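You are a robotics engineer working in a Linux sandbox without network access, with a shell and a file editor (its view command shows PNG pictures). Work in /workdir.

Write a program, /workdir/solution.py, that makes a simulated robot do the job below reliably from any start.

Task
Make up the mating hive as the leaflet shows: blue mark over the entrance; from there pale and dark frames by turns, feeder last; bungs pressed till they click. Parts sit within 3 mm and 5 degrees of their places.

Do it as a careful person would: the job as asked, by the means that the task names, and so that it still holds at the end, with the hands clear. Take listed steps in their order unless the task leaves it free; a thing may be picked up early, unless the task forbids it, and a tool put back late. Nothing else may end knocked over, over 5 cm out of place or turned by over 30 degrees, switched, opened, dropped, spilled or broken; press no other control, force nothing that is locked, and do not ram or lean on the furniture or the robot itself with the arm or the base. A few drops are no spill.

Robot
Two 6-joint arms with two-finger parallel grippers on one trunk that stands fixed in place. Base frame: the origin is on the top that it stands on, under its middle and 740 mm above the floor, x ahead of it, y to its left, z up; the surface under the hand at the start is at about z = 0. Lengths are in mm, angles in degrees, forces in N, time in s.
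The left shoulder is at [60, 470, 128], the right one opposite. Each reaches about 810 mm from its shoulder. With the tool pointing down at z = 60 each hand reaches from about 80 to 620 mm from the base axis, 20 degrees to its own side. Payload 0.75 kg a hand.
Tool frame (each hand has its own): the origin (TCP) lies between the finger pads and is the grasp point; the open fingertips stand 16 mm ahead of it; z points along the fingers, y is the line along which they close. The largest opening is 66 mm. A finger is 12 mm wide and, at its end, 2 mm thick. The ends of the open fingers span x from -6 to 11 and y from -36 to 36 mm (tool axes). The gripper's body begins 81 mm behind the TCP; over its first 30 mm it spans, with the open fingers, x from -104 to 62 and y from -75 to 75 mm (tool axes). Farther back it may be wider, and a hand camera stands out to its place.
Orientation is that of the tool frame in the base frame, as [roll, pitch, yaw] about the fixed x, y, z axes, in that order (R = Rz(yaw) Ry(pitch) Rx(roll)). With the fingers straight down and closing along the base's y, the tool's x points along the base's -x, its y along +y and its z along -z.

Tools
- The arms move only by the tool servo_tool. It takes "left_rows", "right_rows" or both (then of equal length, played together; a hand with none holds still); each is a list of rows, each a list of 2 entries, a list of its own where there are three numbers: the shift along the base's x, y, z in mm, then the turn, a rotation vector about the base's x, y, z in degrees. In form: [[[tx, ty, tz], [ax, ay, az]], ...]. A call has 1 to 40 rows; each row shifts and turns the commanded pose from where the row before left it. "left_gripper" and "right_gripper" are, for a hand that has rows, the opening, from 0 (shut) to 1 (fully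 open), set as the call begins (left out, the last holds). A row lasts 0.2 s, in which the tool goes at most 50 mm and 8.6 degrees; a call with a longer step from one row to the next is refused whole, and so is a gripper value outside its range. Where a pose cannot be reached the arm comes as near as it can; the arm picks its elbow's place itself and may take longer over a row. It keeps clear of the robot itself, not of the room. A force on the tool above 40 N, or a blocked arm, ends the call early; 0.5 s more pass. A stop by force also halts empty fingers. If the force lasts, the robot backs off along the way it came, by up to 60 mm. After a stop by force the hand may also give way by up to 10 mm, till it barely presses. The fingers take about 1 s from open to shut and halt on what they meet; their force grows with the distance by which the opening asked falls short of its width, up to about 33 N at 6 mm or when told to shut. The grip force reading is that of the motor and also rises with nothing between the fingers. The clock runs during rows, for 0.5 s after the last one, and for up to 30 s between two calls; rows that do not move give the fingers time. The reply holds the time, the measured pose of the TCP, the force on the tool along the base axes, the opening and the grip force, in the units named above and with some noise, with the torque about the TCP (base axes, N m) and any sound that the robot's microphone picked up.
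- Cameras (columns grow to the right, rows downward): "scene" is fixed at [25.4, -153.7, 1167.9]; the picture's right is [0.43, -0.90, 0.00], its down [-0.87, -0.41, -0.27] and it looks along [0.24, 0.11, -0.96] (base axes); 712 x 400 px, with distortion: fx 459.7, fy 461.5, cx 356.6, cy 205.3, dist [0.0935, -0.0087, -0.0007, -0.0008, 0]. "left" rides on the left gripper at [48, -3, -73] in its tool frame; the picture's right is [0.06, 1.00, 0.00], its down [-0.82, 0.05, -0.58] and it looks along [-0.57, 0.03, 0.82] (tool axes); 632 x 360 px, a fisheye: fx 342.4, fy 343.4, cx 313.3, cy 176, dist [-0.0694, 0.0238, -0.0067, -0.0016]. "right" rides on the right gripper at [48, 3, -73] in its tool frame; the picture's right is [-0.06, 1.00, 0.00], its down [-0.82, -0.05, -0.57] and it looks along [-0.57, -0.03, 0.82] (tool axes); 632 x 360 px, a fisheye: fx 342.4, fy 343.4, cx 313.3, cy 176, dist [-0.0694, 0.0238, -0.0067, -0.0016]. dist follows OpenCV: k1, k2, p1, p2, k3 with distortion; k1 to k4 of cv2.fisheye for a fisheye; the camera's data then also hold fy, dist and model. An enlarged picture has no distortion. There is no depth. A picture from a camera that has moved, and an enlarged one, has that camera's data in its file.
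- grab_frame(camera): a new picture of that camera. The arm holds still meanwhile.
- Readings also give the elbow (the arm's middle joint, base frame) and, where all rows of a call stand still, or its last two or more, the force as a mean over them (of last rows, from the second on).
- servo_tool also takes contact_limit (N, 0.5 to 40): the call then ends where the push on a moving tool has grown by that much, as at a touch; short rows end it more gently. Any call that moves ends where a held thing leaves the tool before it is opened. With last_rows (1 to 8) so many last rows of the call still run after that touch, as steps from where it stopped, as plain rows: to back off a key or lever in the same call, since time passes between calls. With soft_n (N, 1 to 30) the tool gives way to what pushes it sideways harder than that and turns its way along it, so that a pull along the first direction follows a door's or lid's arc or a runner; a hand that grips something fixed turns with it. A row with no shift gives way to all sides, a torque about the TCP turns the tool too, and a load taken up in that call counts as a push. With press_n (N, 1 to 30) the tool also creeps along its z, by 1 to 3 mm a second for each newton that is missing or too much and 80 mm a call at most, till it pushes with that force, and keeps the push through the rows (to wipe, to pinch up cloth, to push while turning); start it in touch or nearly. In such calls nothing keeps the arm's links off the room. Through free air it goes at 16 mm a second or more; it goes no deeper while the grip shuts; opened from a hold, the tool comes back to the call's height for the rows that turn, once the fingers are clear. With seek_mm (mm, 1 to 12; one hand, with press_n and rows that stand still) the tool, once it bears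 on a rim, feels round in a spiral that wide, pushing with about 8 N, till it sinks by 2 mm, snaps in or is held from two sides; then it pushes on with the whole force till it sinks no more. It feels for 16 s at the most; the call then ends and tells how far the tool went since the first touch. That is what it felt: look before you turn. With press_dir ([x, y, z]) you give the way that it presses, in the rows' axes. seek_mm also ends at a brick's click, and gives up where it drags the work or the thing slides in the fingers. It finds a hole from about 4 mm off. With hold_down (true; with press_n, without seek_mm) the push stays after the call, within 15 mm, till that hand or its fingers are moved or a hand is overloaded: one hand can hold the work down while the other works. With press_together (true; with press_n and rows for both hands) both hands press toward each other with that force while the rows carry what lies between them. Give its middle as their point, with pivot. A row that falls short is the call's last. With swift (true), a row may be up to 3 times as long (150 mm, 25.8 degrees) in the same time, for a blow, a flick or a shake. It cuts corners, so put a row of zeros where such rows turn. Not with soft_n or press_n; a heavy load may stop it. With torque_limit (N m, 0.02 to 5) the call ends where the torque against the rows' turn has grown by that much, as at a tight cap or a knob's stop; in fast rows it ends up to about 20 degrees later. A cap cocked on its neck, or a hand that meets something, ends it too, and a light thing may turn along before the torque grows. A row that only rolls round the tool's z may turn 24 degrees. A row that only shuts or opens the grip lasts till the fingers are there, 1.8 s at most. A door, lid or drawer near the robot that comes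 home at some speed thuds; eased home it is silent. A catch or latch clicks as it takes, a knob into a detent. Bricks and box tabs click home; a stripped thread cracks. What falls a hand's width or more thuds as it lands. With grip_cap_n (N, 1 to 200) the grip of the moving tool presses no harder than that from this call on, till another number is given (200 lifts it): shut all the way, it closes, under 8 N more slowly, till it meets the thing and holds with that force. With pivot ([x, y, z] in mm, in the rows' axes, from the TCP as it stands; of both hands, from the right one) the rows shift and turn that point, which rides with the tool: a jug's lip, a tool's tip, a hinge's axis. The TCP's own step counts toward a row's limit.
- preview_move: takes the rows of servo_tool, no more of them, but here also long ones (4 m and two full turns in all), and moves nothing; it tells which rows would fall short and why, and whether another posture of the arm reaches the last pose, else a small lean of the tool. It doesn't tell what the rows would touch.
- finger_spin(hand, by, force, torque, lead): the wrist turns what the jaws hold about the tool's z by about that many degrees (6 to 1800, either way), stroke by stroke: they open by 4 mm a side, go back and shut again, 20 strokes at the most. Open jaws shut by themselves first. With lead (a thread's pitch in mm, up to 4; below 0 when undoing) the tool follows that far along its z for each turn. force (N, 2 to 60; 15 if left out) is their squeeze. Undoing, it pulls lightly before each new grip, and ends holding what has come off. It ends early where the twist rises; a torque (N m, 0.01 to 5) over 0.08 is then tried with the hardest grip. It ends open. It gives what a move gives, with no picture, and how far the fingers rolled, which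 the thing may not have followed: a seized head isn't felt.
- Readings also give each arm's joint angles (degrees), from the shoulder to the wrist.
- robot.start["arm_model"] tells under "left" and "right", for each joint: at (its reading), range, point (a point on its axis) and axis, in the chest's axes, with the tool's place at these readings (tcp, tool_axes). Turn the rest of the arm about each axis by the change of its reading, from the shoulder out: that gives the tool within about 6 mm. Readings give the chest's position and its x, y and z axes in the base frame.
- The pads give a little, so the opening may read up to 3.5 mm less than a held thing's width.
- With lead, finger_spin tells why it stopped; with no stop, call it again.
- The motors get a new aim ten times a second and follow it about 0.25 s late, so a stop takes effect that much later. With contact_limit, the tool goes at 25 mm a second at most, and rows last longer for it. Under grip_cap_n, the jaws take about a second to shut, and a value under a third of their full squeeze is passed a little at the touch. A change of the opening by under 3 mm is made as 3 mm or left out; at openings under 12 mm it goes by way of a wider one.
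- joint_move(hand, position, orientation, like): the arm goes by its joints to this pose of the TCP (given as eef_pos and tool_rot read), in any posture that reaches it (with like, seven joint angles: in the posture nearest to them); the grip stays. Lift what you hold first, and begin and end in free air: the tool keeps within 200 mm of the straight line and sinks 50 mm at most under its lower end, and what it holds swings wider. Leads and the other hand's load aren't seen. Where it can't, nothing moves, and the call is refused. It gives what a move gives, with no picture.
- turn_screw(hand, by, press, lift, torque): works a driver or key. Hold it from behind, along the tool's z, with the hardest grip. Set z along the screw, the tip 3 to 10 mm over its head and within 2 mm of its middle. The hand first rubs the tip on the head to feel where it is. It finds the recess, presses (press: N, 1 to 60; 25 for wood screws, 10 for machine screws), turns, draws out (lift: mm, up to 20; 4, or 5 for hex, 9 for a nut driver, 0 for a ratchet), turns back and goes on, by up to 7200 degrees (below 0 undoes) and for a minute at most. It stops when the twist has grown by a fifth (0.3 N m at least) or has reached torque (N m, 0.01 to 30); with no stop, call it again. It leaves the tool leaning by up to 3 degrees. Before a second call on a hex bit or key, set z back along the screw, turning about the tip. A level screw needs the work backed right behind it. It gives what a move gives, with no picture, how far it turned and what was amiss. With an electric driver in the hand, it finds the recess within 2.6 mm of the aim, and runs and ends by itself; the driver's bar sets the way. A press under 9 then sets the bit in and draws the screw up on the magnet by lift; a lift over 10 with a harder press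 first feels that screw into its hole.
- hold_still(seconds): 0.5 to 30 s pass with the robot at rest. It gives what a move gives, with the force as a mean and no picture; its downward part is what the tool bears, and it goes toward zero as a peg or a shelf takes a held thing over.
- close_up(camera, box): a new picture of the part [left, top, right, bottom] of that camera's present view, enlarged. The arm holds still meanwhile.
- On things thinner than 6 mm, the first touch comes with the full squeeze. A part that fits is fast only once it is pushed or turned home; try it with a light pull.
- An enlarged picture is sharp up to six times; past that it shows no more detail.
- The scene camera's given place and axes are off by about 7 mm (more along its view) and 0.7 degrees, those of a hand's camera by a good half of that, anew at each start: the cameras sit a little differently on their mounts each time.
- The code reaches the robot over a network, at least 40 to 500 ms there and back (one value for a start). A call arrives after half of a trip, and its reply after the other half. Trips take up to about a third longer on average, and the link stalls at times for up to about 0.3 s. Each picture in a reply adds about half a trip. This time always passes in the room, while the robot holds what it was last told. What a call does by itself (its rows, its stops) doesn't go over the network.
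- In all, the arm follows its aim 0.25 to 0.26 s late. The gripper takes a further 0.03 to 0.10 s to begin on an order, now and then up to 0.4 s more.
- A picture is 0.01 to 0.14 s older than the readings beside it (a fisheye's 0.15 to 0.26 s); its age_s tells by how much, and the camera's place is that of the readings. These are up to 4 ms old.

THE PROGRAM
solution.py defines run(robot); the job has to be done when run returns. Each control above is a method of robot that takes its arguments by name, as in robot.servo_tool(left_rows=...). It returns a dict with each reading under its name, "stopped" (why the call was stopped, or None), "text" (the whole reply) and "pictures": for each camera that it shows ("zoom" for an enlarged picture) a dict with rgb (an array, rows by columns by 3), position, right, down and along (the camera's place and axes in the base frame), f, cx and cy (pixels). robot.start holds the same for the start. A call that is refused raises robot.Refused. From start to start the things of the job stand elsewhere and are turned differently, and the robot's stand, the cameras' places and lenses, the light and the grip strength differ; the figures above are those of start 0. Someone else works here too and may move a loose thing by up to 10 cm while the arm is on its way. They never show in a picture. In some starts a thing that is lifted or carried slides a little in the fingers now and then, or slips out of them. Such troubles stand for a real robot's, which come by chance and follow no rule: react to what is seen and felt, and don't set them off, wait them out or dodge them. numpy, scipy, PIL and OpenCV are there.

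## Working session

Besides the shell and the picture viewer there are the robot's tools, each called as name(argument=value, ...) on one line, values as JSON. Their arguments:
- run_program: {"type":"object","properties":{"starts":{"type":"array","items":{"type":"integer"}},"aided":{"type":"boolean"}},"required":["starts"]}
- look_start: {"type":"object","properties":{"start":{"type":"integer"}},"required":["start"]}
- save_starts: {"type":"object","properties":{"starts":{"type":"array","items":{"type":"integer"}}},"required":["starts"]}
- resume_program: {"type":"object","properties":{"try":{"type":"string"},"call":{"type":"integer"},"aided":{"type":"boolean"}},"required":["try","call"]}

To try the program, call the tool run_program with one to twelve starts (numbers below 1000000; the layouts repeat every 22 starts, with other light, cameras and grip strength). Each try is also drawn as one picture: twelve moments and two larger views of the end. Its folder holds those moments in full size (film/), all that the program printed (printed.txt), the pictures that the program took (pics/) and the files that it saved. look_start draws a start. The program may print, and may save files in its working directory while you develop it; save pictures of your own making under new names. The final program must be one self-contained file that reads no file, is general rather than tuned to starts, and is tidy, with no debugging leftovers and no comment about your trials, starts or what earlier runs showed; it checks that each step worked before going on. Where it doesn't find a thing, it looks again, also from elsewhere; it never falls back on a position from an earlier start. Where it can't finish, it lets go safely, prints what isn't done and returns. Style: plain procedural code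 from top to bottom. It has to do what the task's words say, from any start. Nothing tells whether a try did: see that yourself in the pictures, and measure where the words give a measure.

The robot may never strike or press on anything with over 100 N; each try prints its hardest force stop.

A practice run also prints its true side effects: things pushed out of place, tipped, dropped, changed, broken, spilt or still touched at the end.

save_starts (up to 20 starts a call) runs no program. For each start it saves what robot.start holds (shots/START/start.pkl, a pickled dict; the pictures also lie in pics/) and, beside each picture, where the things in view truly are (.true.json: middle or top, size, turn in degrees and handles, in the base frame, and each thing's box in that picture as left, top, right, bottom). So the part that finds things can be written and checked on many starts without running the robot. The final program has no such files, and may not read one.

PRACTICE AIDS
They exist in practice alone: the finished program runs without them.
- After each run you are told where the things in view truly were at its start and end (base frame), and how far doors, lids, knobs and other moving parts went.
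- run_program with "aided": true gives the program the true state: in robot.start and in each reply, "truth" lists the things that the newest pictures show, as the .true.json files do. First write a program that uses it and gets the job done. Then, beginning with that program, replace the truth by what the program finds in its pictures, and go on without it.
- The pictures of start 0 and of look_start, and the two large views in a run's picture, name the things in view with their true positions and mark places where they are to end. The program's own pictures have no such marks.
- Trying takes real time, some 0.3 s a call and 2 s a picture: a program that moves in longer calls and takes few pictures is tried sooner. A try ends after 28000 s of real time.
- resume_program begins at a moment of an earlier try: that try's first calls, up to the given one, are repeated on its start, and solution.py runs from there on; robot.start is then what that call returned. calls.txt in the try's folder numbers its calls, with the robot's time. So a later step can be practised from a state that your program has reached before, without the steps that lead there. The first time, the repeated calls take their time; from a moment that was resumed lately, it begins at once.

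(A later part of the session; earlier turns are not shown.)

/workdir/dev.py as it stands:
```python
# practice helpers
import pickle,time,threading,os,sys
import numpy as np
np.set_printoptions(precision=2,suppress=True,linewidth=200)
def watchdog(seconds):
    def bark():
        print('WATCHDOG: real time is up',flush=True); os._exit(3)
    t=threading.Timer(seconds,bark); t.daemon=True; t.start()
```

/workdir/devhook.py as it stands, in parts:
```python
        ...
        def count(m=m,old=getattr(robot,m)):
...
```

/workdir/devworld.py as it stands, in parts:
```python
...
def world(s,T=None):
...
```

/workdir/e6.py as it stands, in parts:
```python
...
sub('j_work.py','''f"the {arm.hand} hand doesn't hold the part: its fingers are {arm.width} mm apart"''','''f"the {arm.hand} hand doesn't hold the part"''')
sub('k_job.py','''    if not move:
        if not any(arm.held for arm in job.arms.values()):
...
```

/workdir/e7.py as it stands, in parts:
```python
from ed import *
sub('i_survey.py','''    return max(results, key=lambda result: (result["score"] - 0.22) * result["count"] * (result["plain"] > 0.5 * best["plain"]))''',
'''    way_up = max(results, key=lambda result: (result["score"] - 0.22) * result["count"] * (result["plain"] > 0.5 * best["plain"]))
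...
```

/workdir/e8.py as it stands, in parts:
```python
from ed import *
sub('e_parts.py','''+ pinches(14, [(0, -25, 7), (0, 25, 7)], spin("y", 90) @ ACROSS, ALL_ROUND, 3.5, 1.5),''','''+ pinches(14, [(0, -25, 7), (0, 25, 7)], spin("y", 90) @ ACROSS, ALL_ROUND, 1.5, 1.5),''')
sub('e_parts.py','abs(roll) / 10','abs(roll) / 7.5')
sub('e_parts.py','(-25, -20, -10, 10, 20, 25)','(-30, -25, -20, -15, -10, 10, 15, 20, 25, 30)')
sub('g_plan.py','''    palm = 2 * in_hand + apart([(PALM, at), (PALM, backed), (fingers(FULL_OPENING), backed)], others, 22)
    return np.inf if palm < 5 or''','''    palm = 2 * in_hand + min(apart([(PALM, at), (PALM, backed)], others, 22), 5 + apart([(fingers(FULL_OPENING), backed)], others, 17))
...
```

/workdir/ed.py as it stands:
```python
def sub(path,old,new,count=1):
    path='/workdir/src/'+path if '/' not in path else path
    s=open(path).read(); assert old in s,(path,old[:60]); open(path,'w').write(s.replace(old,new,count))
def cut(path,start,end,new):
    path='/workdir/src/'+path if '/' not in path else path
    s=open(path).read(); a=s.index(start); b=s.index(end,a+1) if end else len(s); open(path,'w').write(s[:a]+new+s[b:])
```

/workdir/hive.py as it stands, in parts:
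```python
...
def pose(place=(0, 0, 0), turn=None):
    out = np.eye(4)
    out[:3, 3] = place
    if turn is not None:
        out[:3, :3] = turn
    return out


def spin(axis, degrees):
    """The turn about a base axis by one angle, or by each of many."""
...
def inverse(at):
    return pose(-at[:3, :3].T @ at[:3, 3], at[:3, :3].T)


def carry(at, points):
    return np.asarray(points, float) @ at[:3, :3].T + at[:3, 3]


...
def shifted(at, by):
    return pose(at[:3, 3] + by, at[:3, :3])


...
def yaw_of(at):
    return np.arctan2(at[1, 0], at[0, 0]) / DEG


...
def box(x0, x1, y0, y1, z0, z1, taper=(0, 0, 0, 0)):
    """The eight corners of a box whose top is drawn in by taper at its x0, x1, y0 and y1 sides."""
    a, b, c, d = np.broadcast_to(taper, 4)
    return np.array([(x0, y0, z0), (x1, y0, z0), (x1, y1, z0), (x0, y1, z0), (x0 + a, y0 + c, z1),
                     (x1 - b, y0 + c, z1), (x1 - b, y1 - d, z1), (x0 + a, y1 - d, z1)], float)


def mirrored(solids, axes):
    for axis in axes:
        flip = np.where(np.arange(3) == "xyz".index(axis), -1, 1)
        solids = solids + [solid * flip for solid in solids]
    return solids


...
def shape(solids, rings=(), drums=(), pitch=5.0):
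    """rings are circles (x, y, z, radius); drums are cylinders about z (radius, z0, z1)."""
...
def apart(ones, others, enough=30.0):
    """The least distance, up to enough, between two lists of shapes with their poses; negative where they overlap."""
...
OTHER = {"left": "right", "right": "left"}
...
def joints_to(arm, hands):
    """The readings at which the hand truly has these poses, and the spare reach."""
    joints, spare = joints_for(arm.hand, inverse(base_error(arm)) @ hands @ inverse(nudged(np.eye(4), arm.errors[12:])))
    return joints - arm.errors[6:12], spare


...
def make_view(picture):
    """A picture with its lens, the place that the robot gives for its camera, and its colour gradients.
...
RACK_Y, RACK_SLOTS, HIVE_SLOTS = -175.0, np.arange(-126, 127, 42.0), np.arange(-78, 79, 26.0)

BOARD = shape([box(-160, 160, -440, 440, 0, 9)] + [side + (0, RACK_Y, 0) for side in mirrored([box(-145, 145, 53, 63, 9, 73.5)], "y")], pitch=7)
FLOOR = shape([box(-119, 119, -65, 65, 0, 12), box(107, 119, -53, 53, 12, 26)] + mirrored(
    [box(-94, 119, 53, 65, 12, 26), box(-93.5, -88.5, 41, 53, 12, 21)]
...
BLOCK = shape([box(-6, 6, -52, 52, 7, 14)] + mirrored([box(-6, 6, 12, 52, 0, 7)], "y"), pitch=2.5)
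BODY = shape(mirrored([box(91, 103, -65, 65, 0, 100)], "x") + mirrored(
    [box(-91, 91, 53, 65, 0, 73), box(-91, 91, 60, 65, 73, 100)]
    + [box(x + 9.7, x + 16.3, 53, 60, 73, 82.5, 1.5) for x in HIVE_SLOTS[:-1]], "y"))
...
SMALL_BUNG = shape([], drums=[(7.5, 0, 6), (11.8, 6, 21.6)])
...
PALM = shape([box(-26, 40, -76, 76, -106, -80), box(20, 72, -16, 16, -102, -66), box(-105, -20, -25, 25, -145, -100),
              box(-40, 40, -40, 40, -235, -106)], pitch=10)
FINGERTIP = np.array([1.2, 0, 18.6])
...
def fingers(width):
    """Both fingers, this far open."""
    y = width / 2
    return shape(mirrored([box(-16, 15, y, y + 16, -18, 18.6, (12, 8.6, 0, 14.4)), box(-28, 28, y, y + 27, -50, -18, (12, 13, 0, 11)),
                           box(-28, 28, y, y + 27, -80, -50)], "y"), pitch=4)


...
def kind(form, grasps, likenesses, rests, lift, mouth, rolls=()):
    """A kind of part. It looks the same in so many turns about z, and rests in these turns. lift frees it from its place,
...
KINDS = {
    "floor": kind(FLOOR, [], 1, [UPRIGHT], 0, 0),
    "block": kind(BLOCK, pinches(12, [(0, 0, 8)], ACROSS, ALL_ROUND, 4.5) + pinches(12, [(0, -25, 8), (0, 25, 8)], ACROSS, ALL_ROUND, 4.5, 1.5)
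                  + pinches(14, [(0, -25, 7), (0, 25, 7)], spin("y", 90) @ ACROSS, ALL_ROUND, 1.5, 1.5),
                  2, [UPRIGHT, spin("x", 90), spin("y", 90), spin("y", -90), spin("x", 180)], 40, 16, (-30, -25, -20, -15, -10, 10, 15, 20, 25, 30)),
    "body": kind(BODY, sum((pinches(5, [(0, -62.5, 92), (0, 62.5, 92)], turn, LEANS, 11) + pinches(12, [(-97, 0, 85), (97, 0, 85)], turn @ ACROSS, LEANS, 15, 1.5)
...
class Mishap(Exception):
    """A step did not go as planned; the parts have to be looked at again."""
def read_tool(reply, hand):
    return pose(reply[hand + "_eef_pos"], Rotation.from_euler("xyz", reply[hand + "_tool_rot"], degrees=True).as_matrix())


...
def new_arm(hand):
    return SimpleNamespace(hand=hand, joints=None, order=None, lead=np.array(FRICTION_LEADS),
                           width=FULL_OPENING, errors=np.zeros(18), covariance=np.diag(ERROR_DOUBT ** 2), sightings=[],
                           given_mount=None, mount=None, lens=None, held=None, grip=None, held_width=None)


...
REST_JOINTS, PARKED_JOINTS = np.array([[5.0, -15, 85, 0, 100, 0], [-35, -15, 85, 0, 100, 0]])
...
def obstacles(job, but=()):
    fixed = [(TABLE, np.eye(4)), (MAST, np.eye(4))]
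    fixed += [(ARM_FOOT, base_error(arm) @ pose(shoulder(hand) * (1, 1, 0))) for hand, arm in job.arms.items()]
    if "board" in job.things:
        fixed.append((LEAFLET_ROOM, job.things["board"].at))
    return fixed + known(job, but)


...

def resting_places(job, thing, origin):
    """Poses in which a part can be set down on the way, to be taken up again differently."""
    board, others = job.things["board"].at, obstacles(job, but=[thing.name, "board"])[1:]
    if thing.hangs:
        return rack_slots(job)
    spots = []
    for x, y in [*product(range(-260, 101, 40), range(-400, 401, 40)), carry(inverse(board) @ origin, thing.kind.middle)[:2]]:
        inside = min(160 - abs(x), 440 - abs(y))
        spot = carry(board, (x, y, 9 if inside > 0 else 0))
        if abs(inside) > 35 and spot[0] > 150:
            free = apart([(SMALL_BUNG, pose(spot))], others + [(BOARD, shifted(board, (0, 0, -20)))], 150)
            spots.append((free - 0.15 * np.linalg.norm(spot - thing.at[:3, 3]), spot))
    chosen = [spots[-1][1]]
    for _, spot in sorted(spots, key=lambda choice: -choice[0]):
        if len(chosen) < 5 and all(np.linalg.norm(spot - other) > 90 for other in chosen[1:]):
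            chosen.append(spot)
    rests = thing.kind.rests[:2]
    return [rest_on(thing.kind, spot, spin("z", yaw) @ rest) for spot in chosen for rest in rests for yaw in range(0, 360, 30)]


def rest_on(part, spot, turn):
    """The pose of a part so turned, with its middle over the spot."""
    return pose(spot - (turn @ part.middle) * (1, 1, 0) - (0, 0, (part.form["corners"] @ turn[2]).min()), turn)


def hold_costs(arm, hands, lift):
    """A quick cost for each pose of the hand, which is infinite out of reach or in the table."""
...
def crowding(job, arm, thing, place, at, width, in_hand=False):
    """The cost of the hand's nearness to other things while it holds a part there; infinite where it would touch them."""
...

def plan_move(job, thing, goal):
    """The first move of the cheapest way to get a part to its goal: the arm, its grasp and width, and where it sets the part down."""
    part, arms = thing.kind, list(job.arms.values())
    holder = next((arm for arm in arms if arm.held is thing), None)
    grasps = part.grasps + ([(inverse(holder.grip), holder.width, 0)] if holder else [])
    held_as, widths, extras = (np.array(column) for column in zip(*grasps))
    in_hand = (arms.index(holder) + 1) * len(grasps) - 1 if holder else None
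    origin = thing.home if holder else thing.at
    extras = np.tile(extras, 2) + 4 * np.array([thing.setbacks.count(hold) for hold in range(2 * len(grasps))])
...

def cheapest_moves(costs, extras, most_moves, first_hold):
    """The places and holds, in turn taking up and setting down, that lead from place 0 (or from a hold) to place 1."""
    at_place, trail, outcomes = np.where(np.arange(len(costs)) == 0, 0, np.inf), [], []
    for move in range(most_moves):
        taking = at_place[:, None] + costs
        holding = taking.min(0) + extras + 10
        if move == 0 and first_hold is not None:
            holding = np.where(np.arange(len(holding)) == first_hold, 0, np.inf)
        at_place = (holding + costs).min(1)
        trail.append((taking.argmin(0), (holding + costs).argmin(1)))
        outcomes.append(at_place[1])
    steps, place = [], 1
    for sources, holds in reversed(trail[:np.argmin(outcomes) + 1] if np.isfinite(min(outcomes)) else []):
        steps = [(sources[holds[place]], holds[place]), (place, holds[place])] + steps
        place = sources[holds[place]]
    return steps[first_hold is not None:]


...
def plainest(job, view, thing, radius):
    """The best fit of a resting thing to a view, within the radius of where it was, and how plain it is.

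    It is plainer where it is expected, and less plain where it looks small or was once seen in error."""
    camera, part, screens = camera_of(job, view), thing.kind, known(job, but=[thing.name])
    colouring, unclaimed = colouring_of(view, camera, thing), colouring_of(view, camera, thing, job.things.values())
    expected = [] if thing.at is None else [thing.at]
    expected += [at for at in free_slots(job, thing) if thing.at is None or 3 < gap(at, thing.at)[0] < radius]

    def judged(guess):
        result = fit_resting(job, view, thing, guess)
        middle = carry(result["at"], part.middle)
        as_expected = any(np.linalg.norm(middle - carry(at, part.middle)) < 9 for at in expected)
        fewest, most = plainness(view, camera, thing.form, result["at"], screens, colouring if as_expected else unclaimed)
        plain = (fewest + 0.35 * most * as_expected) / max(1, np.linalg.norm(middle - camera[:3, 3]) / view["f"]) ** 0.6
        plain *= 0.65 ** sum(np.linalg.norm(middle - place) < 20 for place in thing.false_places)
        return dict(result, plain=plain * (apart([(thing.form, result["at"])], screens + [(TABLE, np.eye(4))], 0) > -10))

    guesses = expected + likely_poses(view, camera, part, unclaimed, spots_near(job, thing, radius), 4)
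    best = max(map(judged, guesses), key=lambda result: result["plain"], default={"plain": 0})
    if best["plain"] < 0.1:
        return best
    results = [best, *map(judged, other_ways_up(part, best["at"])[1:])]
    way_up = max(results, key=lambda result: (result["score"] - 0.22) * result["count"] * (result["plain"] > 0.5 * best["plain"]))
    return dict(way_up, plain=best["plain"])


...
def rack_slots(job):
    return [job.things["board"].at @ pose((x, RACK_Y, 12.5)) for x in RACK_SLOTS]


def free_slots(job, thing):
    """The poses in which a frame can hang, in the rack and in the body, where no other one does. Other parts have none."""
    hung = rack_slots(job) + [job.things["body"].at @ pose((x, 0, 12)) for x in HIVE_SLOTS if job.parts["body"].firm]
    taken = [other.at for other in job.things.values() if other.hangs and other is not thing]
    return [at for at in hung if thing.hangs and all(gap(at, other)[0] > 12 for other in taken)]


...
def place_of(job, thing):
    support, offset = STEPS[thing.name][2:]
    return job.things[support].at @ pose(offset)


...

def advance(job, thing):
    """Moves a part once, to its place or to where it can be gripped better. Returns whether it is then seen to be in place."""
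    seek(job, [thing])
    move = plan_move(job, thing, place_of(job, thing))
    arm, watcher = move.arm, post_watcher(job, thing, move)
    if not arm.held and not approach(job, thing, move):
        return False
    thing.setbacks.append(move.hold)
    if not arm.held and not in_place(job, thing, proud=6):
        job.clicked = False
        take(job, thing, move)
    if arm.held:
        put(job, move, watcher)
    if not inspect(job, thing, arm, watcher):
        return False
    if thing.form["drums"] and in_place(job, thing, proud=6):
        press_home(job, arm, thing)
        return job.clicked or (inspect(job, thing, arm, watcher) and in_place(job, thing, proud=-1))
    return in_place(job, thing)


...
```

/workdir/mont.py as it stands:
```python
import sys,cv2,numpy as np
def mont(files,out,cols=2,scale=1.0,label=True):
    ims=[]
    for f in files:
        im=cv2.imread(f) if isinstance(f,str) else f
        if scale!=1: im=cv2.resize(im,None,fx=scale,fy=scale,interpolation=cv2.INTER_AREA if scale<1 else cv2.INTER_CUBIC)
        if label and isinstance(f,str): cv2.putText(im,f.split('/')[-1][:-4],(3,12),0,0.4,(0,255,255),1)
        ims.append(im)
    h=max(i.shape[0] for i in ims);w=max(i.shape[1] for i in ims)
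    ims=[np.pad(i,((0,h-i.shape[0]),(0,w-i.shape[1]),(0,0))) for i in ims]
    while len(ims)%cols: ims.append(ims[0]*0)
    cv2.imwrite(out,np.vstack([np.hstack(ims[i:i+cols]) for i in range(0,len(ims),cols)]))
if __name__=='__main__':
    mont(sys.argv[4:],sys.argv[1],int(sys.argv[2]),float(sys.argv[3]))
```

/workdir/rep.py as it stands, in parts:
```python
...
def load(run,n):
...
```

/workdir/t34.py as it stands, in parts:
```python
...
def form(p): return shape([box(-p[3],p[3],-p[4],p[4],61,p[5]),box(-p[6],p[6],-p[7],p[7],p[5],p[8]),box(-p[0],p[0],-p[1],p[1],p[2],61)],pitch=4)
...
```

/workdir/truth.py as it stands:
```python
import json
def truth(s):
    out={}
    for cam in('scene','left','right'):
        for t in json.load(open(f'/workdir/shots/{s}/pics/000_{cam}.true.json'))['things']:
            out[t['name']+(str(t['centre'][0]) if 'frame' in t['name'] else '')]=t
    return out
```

```bash
cd /workdir; cat t16.py devworld.py ed.py rep.py; cat build.py; grep -E "PLAN|DONE|MISHAP|STOP|SOUND|lower|unsettled|OFF" runs/023_start1/log.txt | cut -c1-170 | head -90
```

```text
import dev,pickle,sys,time
from devworld import *
class Rob:
    def preview_move(s,**k): return {'text':'ok'}
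def desc(h):
    z=h[:3,2]; return f"lean {np.degrees(np.arccos(-z[2])):.0f}@{np.degrees(np.arctan2(z[1],z[0])):.0f} cam{'under' if h[2,0]<0 else 'top'}"
for s in map(int,sys.argv[1:]):
    job=SimpleNamespace(robot=Rob(),arms={h:new_arm(h) for h in OTHER},things=world(s))
    st=pickle.load(open(f'shots/{s}/start.pkl','rb'))
    for h,a in job.arms.items():
        a.joints=a.order=REST_JOINTS.copy(); v=make_view(st['pictures'][h]); a.lens=v; a.mount=inverse(read_tool(st,h))@v['given']
    F=job.things['floor'].at; B=F@pose((16,0,26.5)); C=B@pose((0,0,93))
    steps=[('block',F@pose((-81.5,0,12))),('body',B),('feeder',B@pose((78,0,12)))]+[(f'dark frame {i+1}',B@pose((HIVE_SLOTS[1+2*i],0,12))) for i in range(3)]+[(f'pale frame {i+1}',B@pose((HIVE_SLOTS[2*i],0,12))) for i in range(3)]+[('cover',C),('small bung',C@pose((-40,0,5))),('big bung',C@pose((62,0,5))),('roof',C@pose((0,0,14.5)))]
    print('start',s)
    for name,goal in steps:
        if name not in job.things or (len(sys.argv)>4 and 'frame' in name): continue
        th=job.things[name]
        for i in range(4):
            t0=time.time()
            try: m=plan_move(job,th,goal)
            except Mishap as e: print('  FAIL',e,round(time.time()-t0,1)); break
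            if len(sys.argv)<=4 or not m.last or i or name=="block": print('  ',name,m.arm.hand,'w',m.width,'tip',carry(m.grasp,FINGERTIP).round(),desc(th.at@m.grasp),'->',desc(m.hand),'spare',joints_to(m.arm,shifted(m.hand,(0,0,th.kind.lift)))[1].round(),'palm',round(apart([(PALM,th.at@m.grasp)],obstacles(job,but=[name]),40)),round(apart([(PALM,m.hand)],obstacles(job,but=[name]),40)),'' if m.last else (m.place[:3,3].round(),m.place[:3,2].round()),round(time.time()-t0,1))
            th.at=th.home=m.place
            if m.last: break
        th.at=goal
# things from the saved truth (practice only)
from hive import *
from truth import truth
import numpy as np
def new_thing(name,kind,at,form=None,firm=False):
    k=KINDS.get(kind); return SimpleNamespace(name=name,kind=k,form=form or k.form,at=at,home=at,firm=firm,hangs=kind=='frame',setbacks=[],false_places=[])
def world(s,T=None):
    T=T or truth(s); out={}
    c=lambda n:np.array(T[n]['centre'])
    b=c('hive work board')*(1,1,0) if 'hive work board' in T else np.array([375,0,0.])
    out['board']=new_thing('board',None,pose(b),BOARD,True); out['floor']=new_thing('floor',None,pose(b+(-1,0,9)),FLOOR,True)
    for name,kind,tn in(('block','block','entrance block'),('body','body','hive body'),('cover','cover','hive inner cover'),('roof','roof','hive roof'),('big bung','big bung','feed bung'),('small bung','small bung','queen cell bung')):
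        if tn not in T: continue
        t=T[tn]; R=spin('z',t['yaw']+90)
        if name=='block': R=R@(spin('y',90) if t['tilt']>45 else spin('x',t['tilt']*np.sign(R[0,1])))
        if 'bung' in name: R=R@spin('y',t['tilt'])
        out[name]=new_thing(name,kind,pose(c(tn)-R@KINDS[kind].middle,R))
    n={'dark':0,'pale':0}
    for x,col in zip(RACK_SLOTS,'dark pale dark feeder pale dark pale'.split()):
        name=col if col=='feeder' else f'{col} frame {n[col]+1}'; n[col]=n.get(col,0)+1
        out[name]=new_thing(name,'frame',pose(b+(x,RACK_Y,12.5)))
    return out
def sub(path,old,new,count=1):
    path='/workdir/src/'+path if '/' not in path else path
    s=open(path).read(); assert old in s,(path,old[:60]); open(path,'w').write(s.replace(old,new,count))
def cut(path,start,end,new):
    path='/workdir/src/'+path if '/' not in path else path
    s=open(path).read(); a=s.index(start); b=s.index(end,a+1) if end else len(s); open(path,'w').write(s[:a]+new+s[b:])
# offline replay of saved states (practice only)
import pickle,dev,json,glob,builtins
import hive
from hive import *
exec(open('/workdir/devhook.py').read(),vars(hive)); from hive import snap,unsnap,overlay
def picture(d,call):
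    import os
    calls=[int(l.split()[0]) for l in open(d+'/calls.txt') if 'grab_frame' in l or 'close_up' in l]
    files=sorted((f for f in glob.glob(d+'/pics/*.png') if not os.path.basename(f).startswith('000_')),key=lambda f:int(os.path.basename(f).split('_')[0]))
    return files[calls.index(call)-len(calls)] if len(files)<len(calls) else files[calls.index(call)]
def load(run,n):
    d=glob.glob(f'/workdir/runs/{run}*')[0]; st=pickle.load(open(f'{d}/st{n:03d}.pkl','rb'))
    class R:
        def preview_move(s,**k): return {'text':''}
    job=unsnap(R(),st); views=[]
    for v in st['views']:
        f=picture(d,v['call']) if v['arm'] else f"{d}/mosaic{v['call']}.png"
        rgb=cv2.GaussianBlur(cv2.imread(f)[...,::-1].astype(np.float32),(0,0),.7)
        v=dict(v,rgb=rgb,gx=cv2.Scharr(rgb,cv2.CV_32F,1,0,scale=1/32),gy=cv2.Scharr(rgb,cv2.CV_32F,0,1,scale=1/32),arm=v['arm'] and job.arms[v['arm']])
        views.append(screen_arms(job,v,hand_at(v['arm'],v['joints'])@v['arm'].mount if v['arm'] else job.scene_camera))
    return job,views,({**job.parts,**job.things}.get(st.get('thing'))),st
def wire(im,view,camera,form,at,col):
    for solid in form['corners'].reshape(-1,8,3):
        for a,b,_,_ in EDGES:
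            p=carry(inverse(camera)@at,np.linspace(solid[a],solid[b],8))
            if p[:,2].min()>10: cv2.polylines(im,[np.round(to_pixels(view,p)*8).astype(np.int32)],False,col,1,cv2.LINE_AA,3)
def bgr(view,gamma=1): return (255*(np.clip(view['rgb'],0,255)/255)**gamma).astype(np.uint8)[...,::-1].copy()
import glob,sys
def build(out='hive.py',extra=()):
    s=''.join(open(f).read() for f in sorted(glob.glob('/workdir/src/*.py')))
    for f in extra: s+='\n\n'+open(f).read()
    open('/workdir/'+out,'w').write(s)
if __name__=='__main__':
    build('hive.py')
    if len(sys.argv)>1: build('solution.py',[a for a in sys.argv[1:] if a!='-'])
[  86 c41] PLAN19 entrance block left  w 12 tip [-0. -1.  4.] lean 18>10@-90 camunder goal [288.7 -58.   21.6]
[ 133 c62]    lower [ 0.8 -0.7  0.6] [-0.1 -0.1  0.1] F [-1.6, 4.3, 6.6] w 10.9
[ 139 c67] DONE entrance block 1 [-0.1  0.  -0.1] [-0.  -0.1 -0.1]
[ 139 c67] PLAN25 body left  w 5 tip [ 3. 63. 81.] lean 15>15@-1 camtop goal [385.2 -59.7  36.3]
[ 167 c85] MISHAP the left hand is held up @ ['advance', 'put', 'line_up', 'settle']
[ 172 c89] PLAN29 body left held w 4.7 tip [ 4. 61. 67.] lean 15>15@-6 camtop goal [385.2 -59.7  36.3]
[ 180 c95] MISHAP the left hand is held up @ ['advance', 'put', 'line_up', 'settle']
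[ 185 c99] PLAN31 body left held w 4.7 tip [ 4. 62. 71.] lean 15>15@-6 camtop goal [385.2 -59.7  36.3]
[ 197 c107]    lower [-0.2  1.3 -0.6] [-0.  -0.3 -0. ] F [4.1, -7.8, 16.0] w 4.7
[ 205 c112] DONE body 3 [-0.   0.6 -0.3] [0.1 0.  0. ]
[ 205 c112] PLAN35 feeder right  w 31.6 tip [ 3.  0. 75.] lean 35>35@-1 camtop goal [463.1 -60.6  48.1]
[ 247 c136]    lower [ 1.3  0.  24.1] [-0.6 -0.9  0.7] F [0.5, 2.7, 11.7] w 31.2
[ 262 c147]    lower [ 1.2 -0.6 -0.8] [-0.1 -0.2  0.2] F [3.2, 3.3, 9.3] w 31.2
[ 267 c151] DONE feeder 1 [ 1.7 -0.4 -0.1] [ 0.  -0.2  0. ]
[ 267 c151] PLAN43 dark frame 1 right  w 31.6 tip [-1. -0. 74.] lean 10>10@-1 camtop goal [333.2 -58.2  47.9]
[ 324 c179]    lower [-0.3  0.1 -0.4] [ 0.1 -0.1  0.2] F [-1.2, -0.8, 9.4] w 30.9
[ 331 c184] DONE dark frame 1 1 [-0.3 -0.2 -0.1] [ 0.   0.1 -0.1]
[ 331 c184] PLAN50 dark frame 2 right  w 31.6 tip [-2.  0. 74.] lean 20>20@-1 camtop goal [385.1 -59.2  48. ]
[ 391 c218]    lower [ 0.5  0.6 -0.3] [ 0.2 -0.   0.2] F [-1.9, -3.0, 6.2] w 30.9
[ 398 c223] DONE dark frame 2 1 [-0.   0.1 -0. ] [-0.   0.1 -0.2]
[ 398 c223] PLAN57 dark frame 3 right  w 31.6 tip [ 3. -0. 75.] lean 30>30@-1 camtop goal [437.1 -60.1  48.1]
[ 420 c238] MISHAP the dark frame 3 has slid in the fingers @ ['advance', 'put', 'line_up']
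[ 423 c240] PLAN61 dark frame 3 right held w 30.7 tip [-4.  0. -0.] lean 30>30@0 camtop goal [437.1 -60.1  48.1]
[ 448 c257]    lower [ 0.7 -0.2 -0.2] [-0.1  0.2  0.3] F [-1.1, -1.8, 5.6] w 30.7
[ 454 c262] DONE dark frame 3 2 [ 0.6  0.3 -0. ] [ 0.1 -0.2  0.4]
[ 455 c262] PLAN66 pale frame 1 right  w 31.6 tip [ 0.  0. 74.] lean 0>0@30 camunder goal [307.2 -57.7  47.9]
[ 500 c289]    lower [-0.4 -0.3 -0.3] [-0.2 -0.  -0.2] F [2.0, 2.2, 9.8] w 30.9
[ 507 c294] DONE pale frame 1 1 [-0.2 -0.4 -0.1] [ 0.   0.  -0.5]
[ 507 c294] PLAN73 pale frame 2 right  w 31.6 tip [-1. -0. 74.] lean 10>10@-1 camtop goal [359.1 -58.7  48. ]
[ 555 c321]    lower [ 0.4  0.4 -0.4] [-0.  -0.1  0.4] F [-3.2, -5.7, 2.0] w 30.9
[ 562 c326] DONE pale frame 2 1 [-0.1  0.4 -0.2] [-0.   0.1  0.3]
[ 562 c326] PLAN80 pale frame 3 right  w 31.6 tip [ 2. -0. 74.] lean 25>25@-1 camtop goal [411.1 -59.7  48. ]
[ 613 c360]    lower [-0.7 -0.1  0.9] [ 0.4 -0.2  0.1] F [0.9, 2.3, 5.5] w 30.9
[ 620 c365] DONE pale frame 3 1 [-0.5 -0.2 -0.2] [-0.  -0.1 -0. ]
[ 620 c365] PLAN87 inner cover left  w 8 tip [ 3. 61. 19.] lean 25>25@-1 camtop goal [385.  -59.2 129. ]
[ 672 c389]    lower [-0.2 -0.2  1.1] [-0.  -0.2 -0.1] F [1.9, -5.2, 9.9] w 7.3
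[ 679 c394] DONE inner cover 1 [0.  0.3 0.2] [-0.  -0.2 -0. ]
[ 689 c449] PLAN93 yellow bung left  w 24 tip [ 2. -0. 14.] lean 45>45@30 camtop REST [266.5 256.2  20.4]
[ 726 c470]    lower [-0.6  0.1 -0.5] [-0.1 -0.3  0.1] F [0.0, 1.0, 7.6] w 22.4
[ 732 c475] PLAN98 yellow bung left  w 24 tip [-3. -0. 13.] lean 40>50@-91 camunder goal [345.  -58.2 136. ]
[ 786 c496]    lower [-0.1 -0.6  3.8] [-0.6  0.3  0.4] F [2.5, -1.6, 9.2] w 22.1
[ 811 c511]    SOUND snap
[ 818 c514] DONE yellow bung 2 [-0.1 -0.1  1.7] [-3.6  1.4  0.5]
[ 826 c574] PLAN103 red bung left  w 32 tip [-2. -3. 13.] lean 45>45@-61 camtop goal [447.  -60.2 136.5]
[ 869 c593]    lower [ 2.6 -2.   4.1] [-0.6 -1.  -0.3] F [-1.4, 1.9, 8.5] w 29.4
[ 907 c614]    STOPPED stopped in row 2 (left hand): the force on the tool passed its limit at 40 N (the readings are from after the stop); the commanded pose is now the 
[ 907 c614] MISHAP the left arm was stopped @ ['advance', 'press_home', 'bear_down', 'send']
[ 915 c619] PLAN108 red bung right  w 32 tip [ 0. -2. 12.] lean 25>20@58 camunder goal [447.  -60.2 136.5]
[ 939 c633]    SOUND snap
[ 946 c636] DONE red bung 2 [-0.5  0.1  1.6] [-3.7 -2.4 -0.7]
[ 946 c636] PLAN112 roof right  w 19 tip [-3.  0. 29.] lean 20>20@-1 camtop goal [385.  -59.  143.7]
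[ 994 c661]    lower [-0.2 -2.3  1.1] [-0.2 -0.2  0.1] F [2.7, 3.7, 10.2] w 19.5
[1002 c666] DONE roof 1 [-0.3 -2.1  0.8] [-0.4  0.   0.1]
```

```bash
cd /workdir; ls shots/9/pics; python3 mont.py v/a.png 3 0.75 shots/9/pics/*scene.png shots/4/pics/*scene.png shots/6/pics/*scene.png shots/8/pics/*scene.png shots/16/pics/*scene.png shots/12/pics/*scene.png && echo ok
```

```text
000_left.json
000_left.png
000_left.true.json
000_right.json
000_right.png
000_right.true.json
000_scene.json
000_scene.png
000_scene.true.json
ok
```

View /workdir/v/a.png

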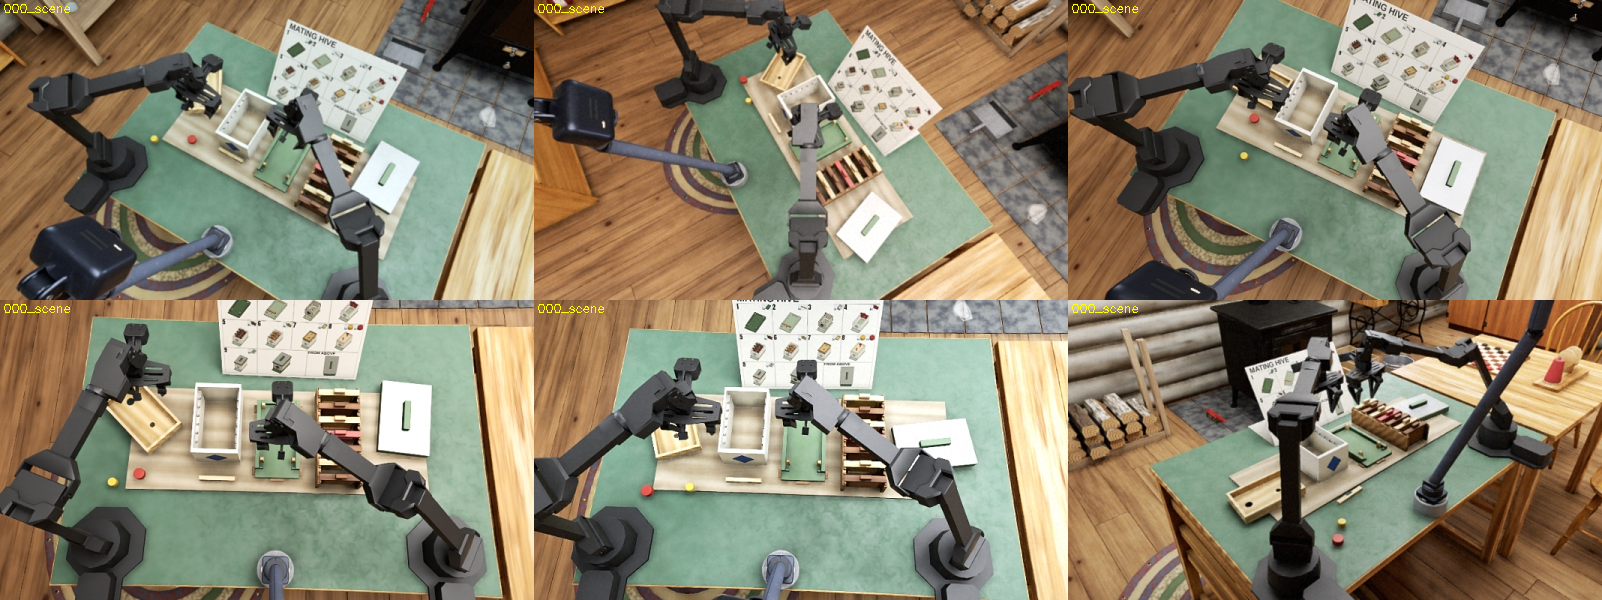

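```bash
cd /workdir; cp -r src src_ctx5; cat > t38.py <<'E'
import dev,pickle,sys,time
from devworld import *
import hive
class Rob:
    def preview_move(s,**k): return {'text':'ok'}
KINDS['block'].takings=KINDS['block'].likenesses
for s in range(20):
    job=SimpleNamespace(robot=Rob(),arms={h:new_arm(h) for h in OTHER},things=world(s))
    st=pickle.load(open(f'shots/{s}/start.pkl','rb'))
    for h,a in job.arms.items():
        a.joints=a.order=REST_JOINTS.copy(); v=make_view(st['pictures'][h]); a.lens=v; a.mount=inverse(read_tool(st,h))@v['given']
    T=job.things
    if 'block' not in T or 'body' not in T: print(s,'missing'); continue
    b=T['board'].at[:3,3]; th=T['block']; body=T['body']
    print(s,'board',b[:2].round(),'body',(body.at[:3,3]-b).round(),round(yaw_of(body.at)),'block',(th.at[:3,3]-b).round(),round(yaw_of(th.at)),'gap',round(apart([(BLOCK,th.at)],[(BODY,body.at)],150)),'cover',(T['cover'].at[:2,3]-b[:2]).round() if 'cover' in T else '',end=' | ')
    at=body.at
    for d in (0,10,20,30,40):
        body.at=shifted(at,(d,0,0))
        try: m=plan_move(job,th,T['floor'].at@pose((-81.5,0,12)))
        except Mishap: print(d,'-',end='; '); continue
        h=th.at@m.grasp
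        print(d,m.arm.hand[0],'lean',round(np.degrees(np.arccos(-h[2,2]))),'palm',round(apart([(PALM,h)],obstacles(job,but=['block']),40)),'fing',round(apart([(fingers(24),h)],[(BODY,body.at)],40)),m.last,end='; '); break
    print()
E
timeout 550 python3 t38.py
```

```text
0 board [375. -50.] body [ 30. 175.   9.] 0 block [-162.  224.    8.] 72 gap 30 cover [ 33. 394.] | 0 l lean 18 palm 40 fing 40 True; 
1 board [375. -50.] body [ 30. 175.   9.] 0 block [-152.  189.    8.] -61 gap 23 cover [101. 373.] | 0 l lean 18 palm 32 fing 40 True; 
2 board [375. -50.] body [ 30. 175.   9.] 0 block [-146.  239.    9.] -1 gap 66 cover [ 42. 379.] | 0 l lean 20 palm 23 fing 33 False; 
3 board [375. -50.] body [ 65. 173.   9.] -172 block [-103.  226.    9.] -40 gap 29 cover [ 61. 412.] | 0 l lean 10 palm 12 fing 19 True; 
4 board [375. -50.] body [ 30. 175.   9.] 0 block [-125.  175.    9.] 0 gap 46 cover [ 33. 386.] | 0 -; 10 -; 20 -; 30 -; 40 l lean 10 palm 16 fing 40 True; 
5 board [375. -50.] body [ 30. 175.   9.] 0 block [-140.  230.    9.] -152 gap 29 cover [ 71. 385.] | 0 l lean 0 palm 17 fing 18 True; 
6 board [375. -50.] body [ 30. 175.   9.] 0 block [-125.  175.    9.] 0 gap 46 cover [ 50. 377.] | 0 -; 10 -; 20 -; 30 -; 40 l lean 10 palm 16 fing 40 True; 
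7 board [375.   0.] body [ 64. 213.   9.] -176 block [-157.  217.    9.] 154 gap 73 cover [ 42. 401.] | 0 l lean 0 palm 24 fing 40 True; 
8 board [375.   0.] body [ 30. 175.   9.] 0 block [-125.  175.    9.] 0 gap 46 cover [ 61. 406.] | 0 -; 10 -; 20 -; 30 -; 40 l lean 0 palm 16 fing 40 True; 
9 board [375. -50.] body [ 30. 175.   9.] 0 block [-92. 176.   9.] -1 gap 12 cover [ 96. 411.] | 0 -; 10 -; 20 -; 30 -; 40 -; 
10 board [325. -50.] body [ 49. 186.   9.] -175 block [-129.  213.    9.] -23 gap 42 cover [ 91. 410.] | 0 l lean 30 palm 11 fing 40 True; 
11 board [375. -50.] body [ 30. 175.   9.] 0 block [-141.  260.    9.] -165 gap 40 cover [ 65. 407.] | 0 l lean 10 palm 23 fing 16 True; 
12 board [375. -50.] body [ 30. 175.   9.] 0 block [-188.  203.    6.] 3 gap 96 cover [-18. 406.] | 0 l lean 30 palm 24 fing 40 False; 
13 board [375. -50.] body [ 30. 175.   9.] 0 block [-164.  203.    8.] 71 gap 32 cover [ 69. 381.] | 0 l lean 18 palm 40 fing 40 True; 
14 board [375. -50.] body [ 30. 175.   9.] 0 block [-144.  194.    9.] 163 gap 48 cover [ 95. 361.] | 0 l lean 40 palm 14 fing 40 False; 
15 board [375. -50.] body [ 30. 175.   9.] 0 block [-161.  166.    8.] 104 gap 29 cover [ 84. 377.] | 0 l lean 18 palm 36 fing 40 True; 
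16 board [375. -50.] body [ 30. 175.   9.] 0 block [-125.  175.    9.] 0 gap 46 cover [ 45. 404.] | 0 -; 10 -; 20 -; 30 -; 40 l lean 10 palm 16 fing 40 True; 
17 board [375. -50.] body [ 30. 175.   9.] 0 block [-129.  208.    9.] -136 gap 12 cover [103. 382.] | 0 l lean 10 palm 14 fing 20 True; 
18 board [375. -50.] body [ 30. 175.   9.] 0 block [-162.  245.    8.] -55 gap 44 cover [ 22. 425.] | 0 l lean 8 palm 18 fing 40 True; 
19 board [325.   0.] body [ 30. 175.   9.] 0 block [-141.  261.    9.] 80 gap 16 cover [ 48. 404.] | 0 l lean 0 palm 22 fing 36 True; 
```

```bash
cd /workdir; cat > /tmp/e1.py <<'E'
from ed import *
# shapes
sub('e_parts.py','''BOARD = shape([box(-160, 160, -440, 440, 0, 9)] + [side + (0, RACK_Y, 0) for side in mirrored([box(-145, 145, 53, 63, 9, 73.5)], "y")], pitch=7)
''','''RACK_WALLS = [side + (0, RACK_Y, 0) for side in mirrored([box(-145, 145, 53, 63, 9, 73.5)], "y")]
BOARD, RACK = shape([box(-160, 160, -440, 440, 0, 9)] + RACK_WALLS, pitch=7), shape(RACK_WALLS, pitch=20)
''')
sub('e_parts.py','(-30, -25, -20, -15, -10, 10, 15, 20, 25, 30)','(-15, -10, 10, 15)')
# planner
cut('g_plan.py','def resting_places','def rest_on','''def resting_places(job, thing):
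    """Poses in which a part can be set down on the way: where it lay, and in a few roomy spots on the board and in front of it."""
    board, origin = job.things["board"].at, thing.home if holder_of(job, thing) else thing.at
    if thing.hangs:
        return free_slots(job, thing, rack_slots(job))
    others, spots = obstacles(job, but=[thing.name, "board"])[1:] + [(RACK, board)], []
    for x, y in [*product(range(-300, 101, 20), range(-400, 401, 40)), carry(inverse(board) @ origin, thing.kind.middle)[:2]]:
        inside = min(160 - abs(x), 440 - abs(y))
        spot = carry(board, (x, y, 9 if inside > 0 else 0))
        if abs(inside) > 35 and spot[0] > 60:
            free = apart([(SMALL_BUNG, pose(spot))], others + [(BOARD, board)] * (inside < 0), 2 * np.ptp(thing.form["corners"]) + 60)
            spots.append((free - 0.15 * np.linalg.norm(spot - origin[:3, 3]), spot))
    chosen = [spots[-1][1]]
    for _, spot in sorted(spots, key=lambda choice: -choice[0]):
        if len(chosen) < 5 and all(np.linalg.norm(spot - other) > 90 for other in chosen[1:]):
            chosen.append(spot)
    places = [rest_on(thing.kind, spot, spin("z", yaw) @ rest) for spot in chosen for rest in thing.kind.rests[:2] for yaw in range(0, 360, 30)]
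    return [at for at in places if apart([(thing.form, shifted(at, (0, 0, 9)))], obstacles(job, but=[thing.name]), 9) > 8]


''')
cut('g_plan.py','def plan_move','def cheapest_moves','''def holder_of(job, thing):
    return next((arm for arm in job.arms.values() if arm.held is thing), None)


def plan_move(job, thing, goals):
    """The first move of the cheapest way to get a part to one of its goals: the arm, its grasp, and where it sets the part down."""
    part, arms, holder = thing.kind, list(job.arms.values()), holder_of(job, thing)
    grasps = part.grasps + ([(inverse(holder.grip), holder.width, 0)] if holder else [])
    held_as, widths, extras = (np.array(column) for column in zip(*grasps))
    in_hand = (arms.index(holder) + 1) * len(grasps) - 1 if holder else None
    extras = np.tile(extras, 2) + 4 * np.array([thing.setbacks.count(hold) for hold in range(2 * len(grasps))])
    for most_moves in (1, 4) if goals else ():
        poses = [thing.at @ part.takings, np.concatenate([goal @ part.likenesses for goal in goals])]
        poses += [place @ part.likenesses for place in resting_places(job, thing)] if most_moves > 1 else []
        table = [np.concatenate([hold_costs(arm, alike @ held_as[:, None], part.lift) for arm in arms]) for alike in poses]
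        table[0] += np.inf if holder else 0
        best, checked = np.array([costs.min(1) for costs in table]), set()
        for _ in range(3000):
            steps = [(place, hold, table[place][hold].argmin()) for place, hold in cheapest_moves(best, extras, most_moves, in_hand)]
            hands = [poses[place][like] @ held_as[hold % len(grasps)] for place, hold, like in steps]
            unchecked = [(step, at) for step, at in zip(steps, hands) if step not in checked]
            if not unchecked:
                break
            (place, hold, like), at = unchecked[0]
            arm, width = arms[hold // len(grasps)], widths[hold % len(grasps)]
            table[place][hold, like] += crowding(job, arm, thing, poses[place][like] if place else thing.at, at, width, hold == in_hand)
            best[place, hold] = table[place][hold].min()
            checked.add((place, hold, like))
        if steps and not unchecked:
            down = 0 if holder else 1
            place, hold, like = steps[down]
            return SimpleNamespace(thing=thing, arm=arms[hold // len(grasps)], width=widths[hold % len(grasps)], hold=hold,
                                   grasp=inverse(thing.at) @ hands[0], like_grasp=held_as[hold % len(grasps)],
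                                   place=poses[place][like], hand=hands[down], last=place == 1)
    return None


''')
sub('i_survey.py','''def free_slots(job, thing):
    """The poses in which a frame can hang, in the rack and in the body, where no other one does. Other parts have none."""
    hung = rack_slots(job) + [job.things["body"].at @ pose((x, 0, 12)) for x in HIVE_SLOTS if job.parts["body"].firm]
    taken''','''def hive_slots(job):
    return [job.things["body"].at @ pose((x, 0, 12)) for x in HIVE_SLOTS if job.parts["body"].firm]


def free_slots(job, thing, slots):
    """Those of the slots in which no other frame hangs. Parts that don't hang have none."""
    taken''')
sub('i_survey.py','return [at for at in hung if thing.hangs and all(','return [at for at in slots if thing.hangs and all(')
sub('i_survey.py','for at in free_slots(job, thing) if thing.at','for at in free_slots(job, thing, rack_slots(job) + hive_slots(job)) if thing.at')
sub('k_job.py','def advance(','''def next_move(job, thing):
    """The next move toward a part's place. Where no hand can get at the part, the nearest loose one is moved out of the way."""
    held = [arm.held for arm in job.arms.values() if arm.held]
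    move = plan_move(job, thing, [place_of(job, thing)]) if held in ([], [thing]) else None
    loose = held or [other for other in job.parts.values() if not (other is thing or other.done or other.hangs)]
    if loose and not move:
        neighbour = min(loose, key=lambda other: apart([(thing.form, thing.at)], [(other.form, other.at)], 500))
        spots = [at for at in resting_places(job, neighbour) if neighbour is thing or apart([(neighbour.form, at)], [(thing.form, thing.at)], 80) > 70]
        move = plan_move(job, neighbour, spots)
    if not move:
        raise Mishap(f"no hand can bring the {thing.name} to its place")
    return move


def advance(''')
E
python3 /tmp/e1.py 2>&1 || PYTHONPATH=/workdir python3 /tmp/e1.py; python3 build.py
cat > t16.py <<'E'
import dev,pickle,sys,time
from devworld import *
import hive
class Rob:
    def preview_move(s,**k): return {'text':'ok'}
def desc(h):
    z=h[:3,2]; return f"lean {np.degrees(np.arccos(-z[2])):.0f}@{np.degrees(np.arctan2(z[1],z[0])):.0f} roll {np.degrees(np.arcsin(h[2,1])):.0f} cam{'under' if h[2,0]<0 else 'top'}"
for s in map(int,sys.argv[1:]):
    job=SimpleNamespace(robot=Rob(),arms={h:new_arm(h) for h in OTHER},things=world(s))
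    job.parts={n:t for n,t in job.things.items() if t.kind}
    for t in job.parts.values(): t.done=False
    st=pickle.load(open(f'shots/{s}/start.pkl','rb'))
    for h,a in job.arms.items():
        a.joints=a.order=REST_JOINTS.copy(); v=make_view(st['pictures'][h]); a.lens=v; a.mount=inverse(read_tool(st,h))@v['given']
    F=job.things['floor'].at; B=F@pose((16,0,26.5)); C=B@pose((0,0,93))
    steps=[('block',F@pose((-81.5,0,12))),('body',B),('feeder',B@pose((78,0,12)))]+[(f'dark frame {i+1}',B@pose((HIVE_SLOTS[1+2*i],0,12))) for i in range(3)]+[(f'pale frame {i+1}',B@pose((HIVE_SLOTS[2*i],0,12))) for i in range(3)]+[('cover',C),('small bung',C@pose((-40,0,5))),('big bung',C@pose((62,0,5))),('roof',C@pose((0,0,14.5)))]
    print('start',s); hive.place_of=lambda job,t:dict(steps)[t.name]
    for name,goal in steps:
        if name not in job.things: continue
        th=job.things[name]
        for i in range(5 if len(sys.argv)<=4 or 'frame' not in name else 0):
            t0=time.time()
            try: m=next_move(job,th)
            except Mishap as e: print('  FAIL',e,round(time.time()-t0,1)); break
            t=m.thing; last=m.last and t is th
            if len(sys.argv)<=4 or not last or i or name=="block": print('  ',t.name,m.arm.hand,'w',m.width,'tip',carry(m.grasp,FINGERTIP).round(),desc(t.at@m.grasp),'->',desc(m.hand),'spare',joints_to(m.arm,shifted(m.hand,(0,0,t.kind.lift)))[1].round(),'palm',round(apart([(PALM,t.at@m.grasp)],obstacles(job,but=[t.name]),40)),round(apart([(PALM,m.hand)],obstacles(job,but=[t.name]),40)),'' if last else (m.place[:3,3].round().tolist(),m.place[:3,2].round().tolist(),round(yaw_of(m.place))),round(time.time()-t0,1))
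            t.at=t.home=m.place
            if last: break
        th.at=goal; th.done=True
E
timeout 550 python3 t16.py 9 4 3 12 1
```

```text
start 9Traceback (most recent call last):
  File "/workdir/t16.py", line 23, in <module>
    try: m=next_move(job,th)
           ~~~~~~~~~^^^^^^^^
  File "/workdir/hive.py", line 1649, in next_move
    move = plan_move(job, thing, [place_of(job, thing)]) if held in ([], [thing]) else None
           ~~~~~~~~~^^^^^^^^^^^^^^^^^^^^^^^^^^^^^^^^^^^^
  File "/workdir/hive.py", line 968, in plan_move
    poses += [place @ part.likenesses for place in resting_places(job, thing)] if most_moves > 1 else []
                                                   ~~~~~~~~~~~~~~^^^^^^^^^^^^
  File "/workdir/hive.py", line 903, in resting_places
    free = apart([(SMALL_BUNG, pose(spot))], others + [(BOARD, board)] * (inside < 0), 2 * np.ptp(thing.form["corners"]) + 60)
                                                      ~~~~~~~~~~~~~~~~~^~~~~~~~~~~~~~
TypeError: can't multiply sequence by non-int of type 'numpy.bool'
```

```bash
cd /workdir; cat > /tmp/e1.py <<'E'
from ed import *
sub('g_plan.py','others + [(BOARD, board)] * (inside < 0), 2 * np.ptp(thing.form["corners"]) + 60)','others + [(RACK if inside > 0 else BOARD, board)], 100)')
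sub('g_plan.py','obstacles(job, but=[thing.name, "board"])[1:] + [(RACK, board)], []','obstacles(job, but=[thing.name, "board"])[1:], []')
sub('k_job.py','if held in ([], [thing]) else None','if all(other is thing for other in held) else None')
E
PYTHONPATH=/workdir python3 /tmp/e1.py; python3 build.py; timeout 550 python3 t16.py 9 4 3 12 1
```

```text
start 9
   body left w 5 tip [-1. 62. 81.] lean 5@180 roll 0 camtop -> lean 5@90 roll 0 camtop spare 142.0 palm 40 40 ([95.0, 190.0, 0.0], [0.0, 0.0, 1.0], -90) 2.2
   block left w 12 tip [-0. -1.  4.] lean 10@-91 roll 0 camunder -> lean 10@-90 roll 0 camunder spare 48.0 palm 40 40  0.0
start 4
   block left w 12 tip [ 1. -0.  6.] lean 15@-0 roll 15 camtop -> lean 0@0 roll 0 camtop spare 15.0 palm 18 39  0.7
start 3
   block left w 12 tip [1. 1. 5.] lean 14@5 roll 10 camtop -> lean 10@-90 roll 0 camtop spare 50.0 palm 18 23  0.4
   body left w 5 tip [  0. -62.  81.] lean 0@0 roll 0 camtop -> lean 0@0 roll 0 camtop spare 152.0 palm 40 40 ([275.0, 270.0, 9.0], [0.0, 0.0, 1.0], 150) 0.8
   body left w 5 tip [ 3. 62. 81.] lean 15@150 roll 0 camtop -> lean 15@-0 roll 0 camtop spare 27.0 palm 40 40  0.0
start 12
   block left w 14 tip [ 1. 24.  7.] lean 30@-87 roll 0 camunder -> lean 60@-120 roll -0 camtop spare 65.0 palm 24 23 ([101.0, -214.0, 52.0], [-1.0, 1.0, 0.0], 60) 5.1
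   block right w 12 tip [1. 3. 7.] lean 50@-15 roll -0 camtop -> lean 40@30 roll 0 camunder spare 82.0 palm 40 24 ([155.0, -130.0, 0.0], [0.0, 0.0, 1.0], -60) 4.8
   block right w 12 tip [-0.  0.  4.] lean 0@0 roll 0 camtop -> lean 0@0 roll 0 camtop spare 100.0 palm 20 34  0.0
start 1
   block left w 12 tip [0. 1. 4.] lean 18@29 roll 0 camunder -> lean 10@-90 roll 0 camunder spare 48.0 palm 32 21  0.2
   small bung left w 24 tip [ 2.  1. 14.] lean 40@170 roll 0 camtop -> lean 50@0 roll 0 camunder spare 127.0 palm 22 19 ([244.0, 150.0, 20.0], [1.0, 0.0, 0.0], 0) 1.5
   small bung left w 24 tip [ 3.  0. 13.] lean 40@180 roll 0 camtop -> lean 50@-90 roll 0 camunder spare 86.0 palm 31 18  0.1
```

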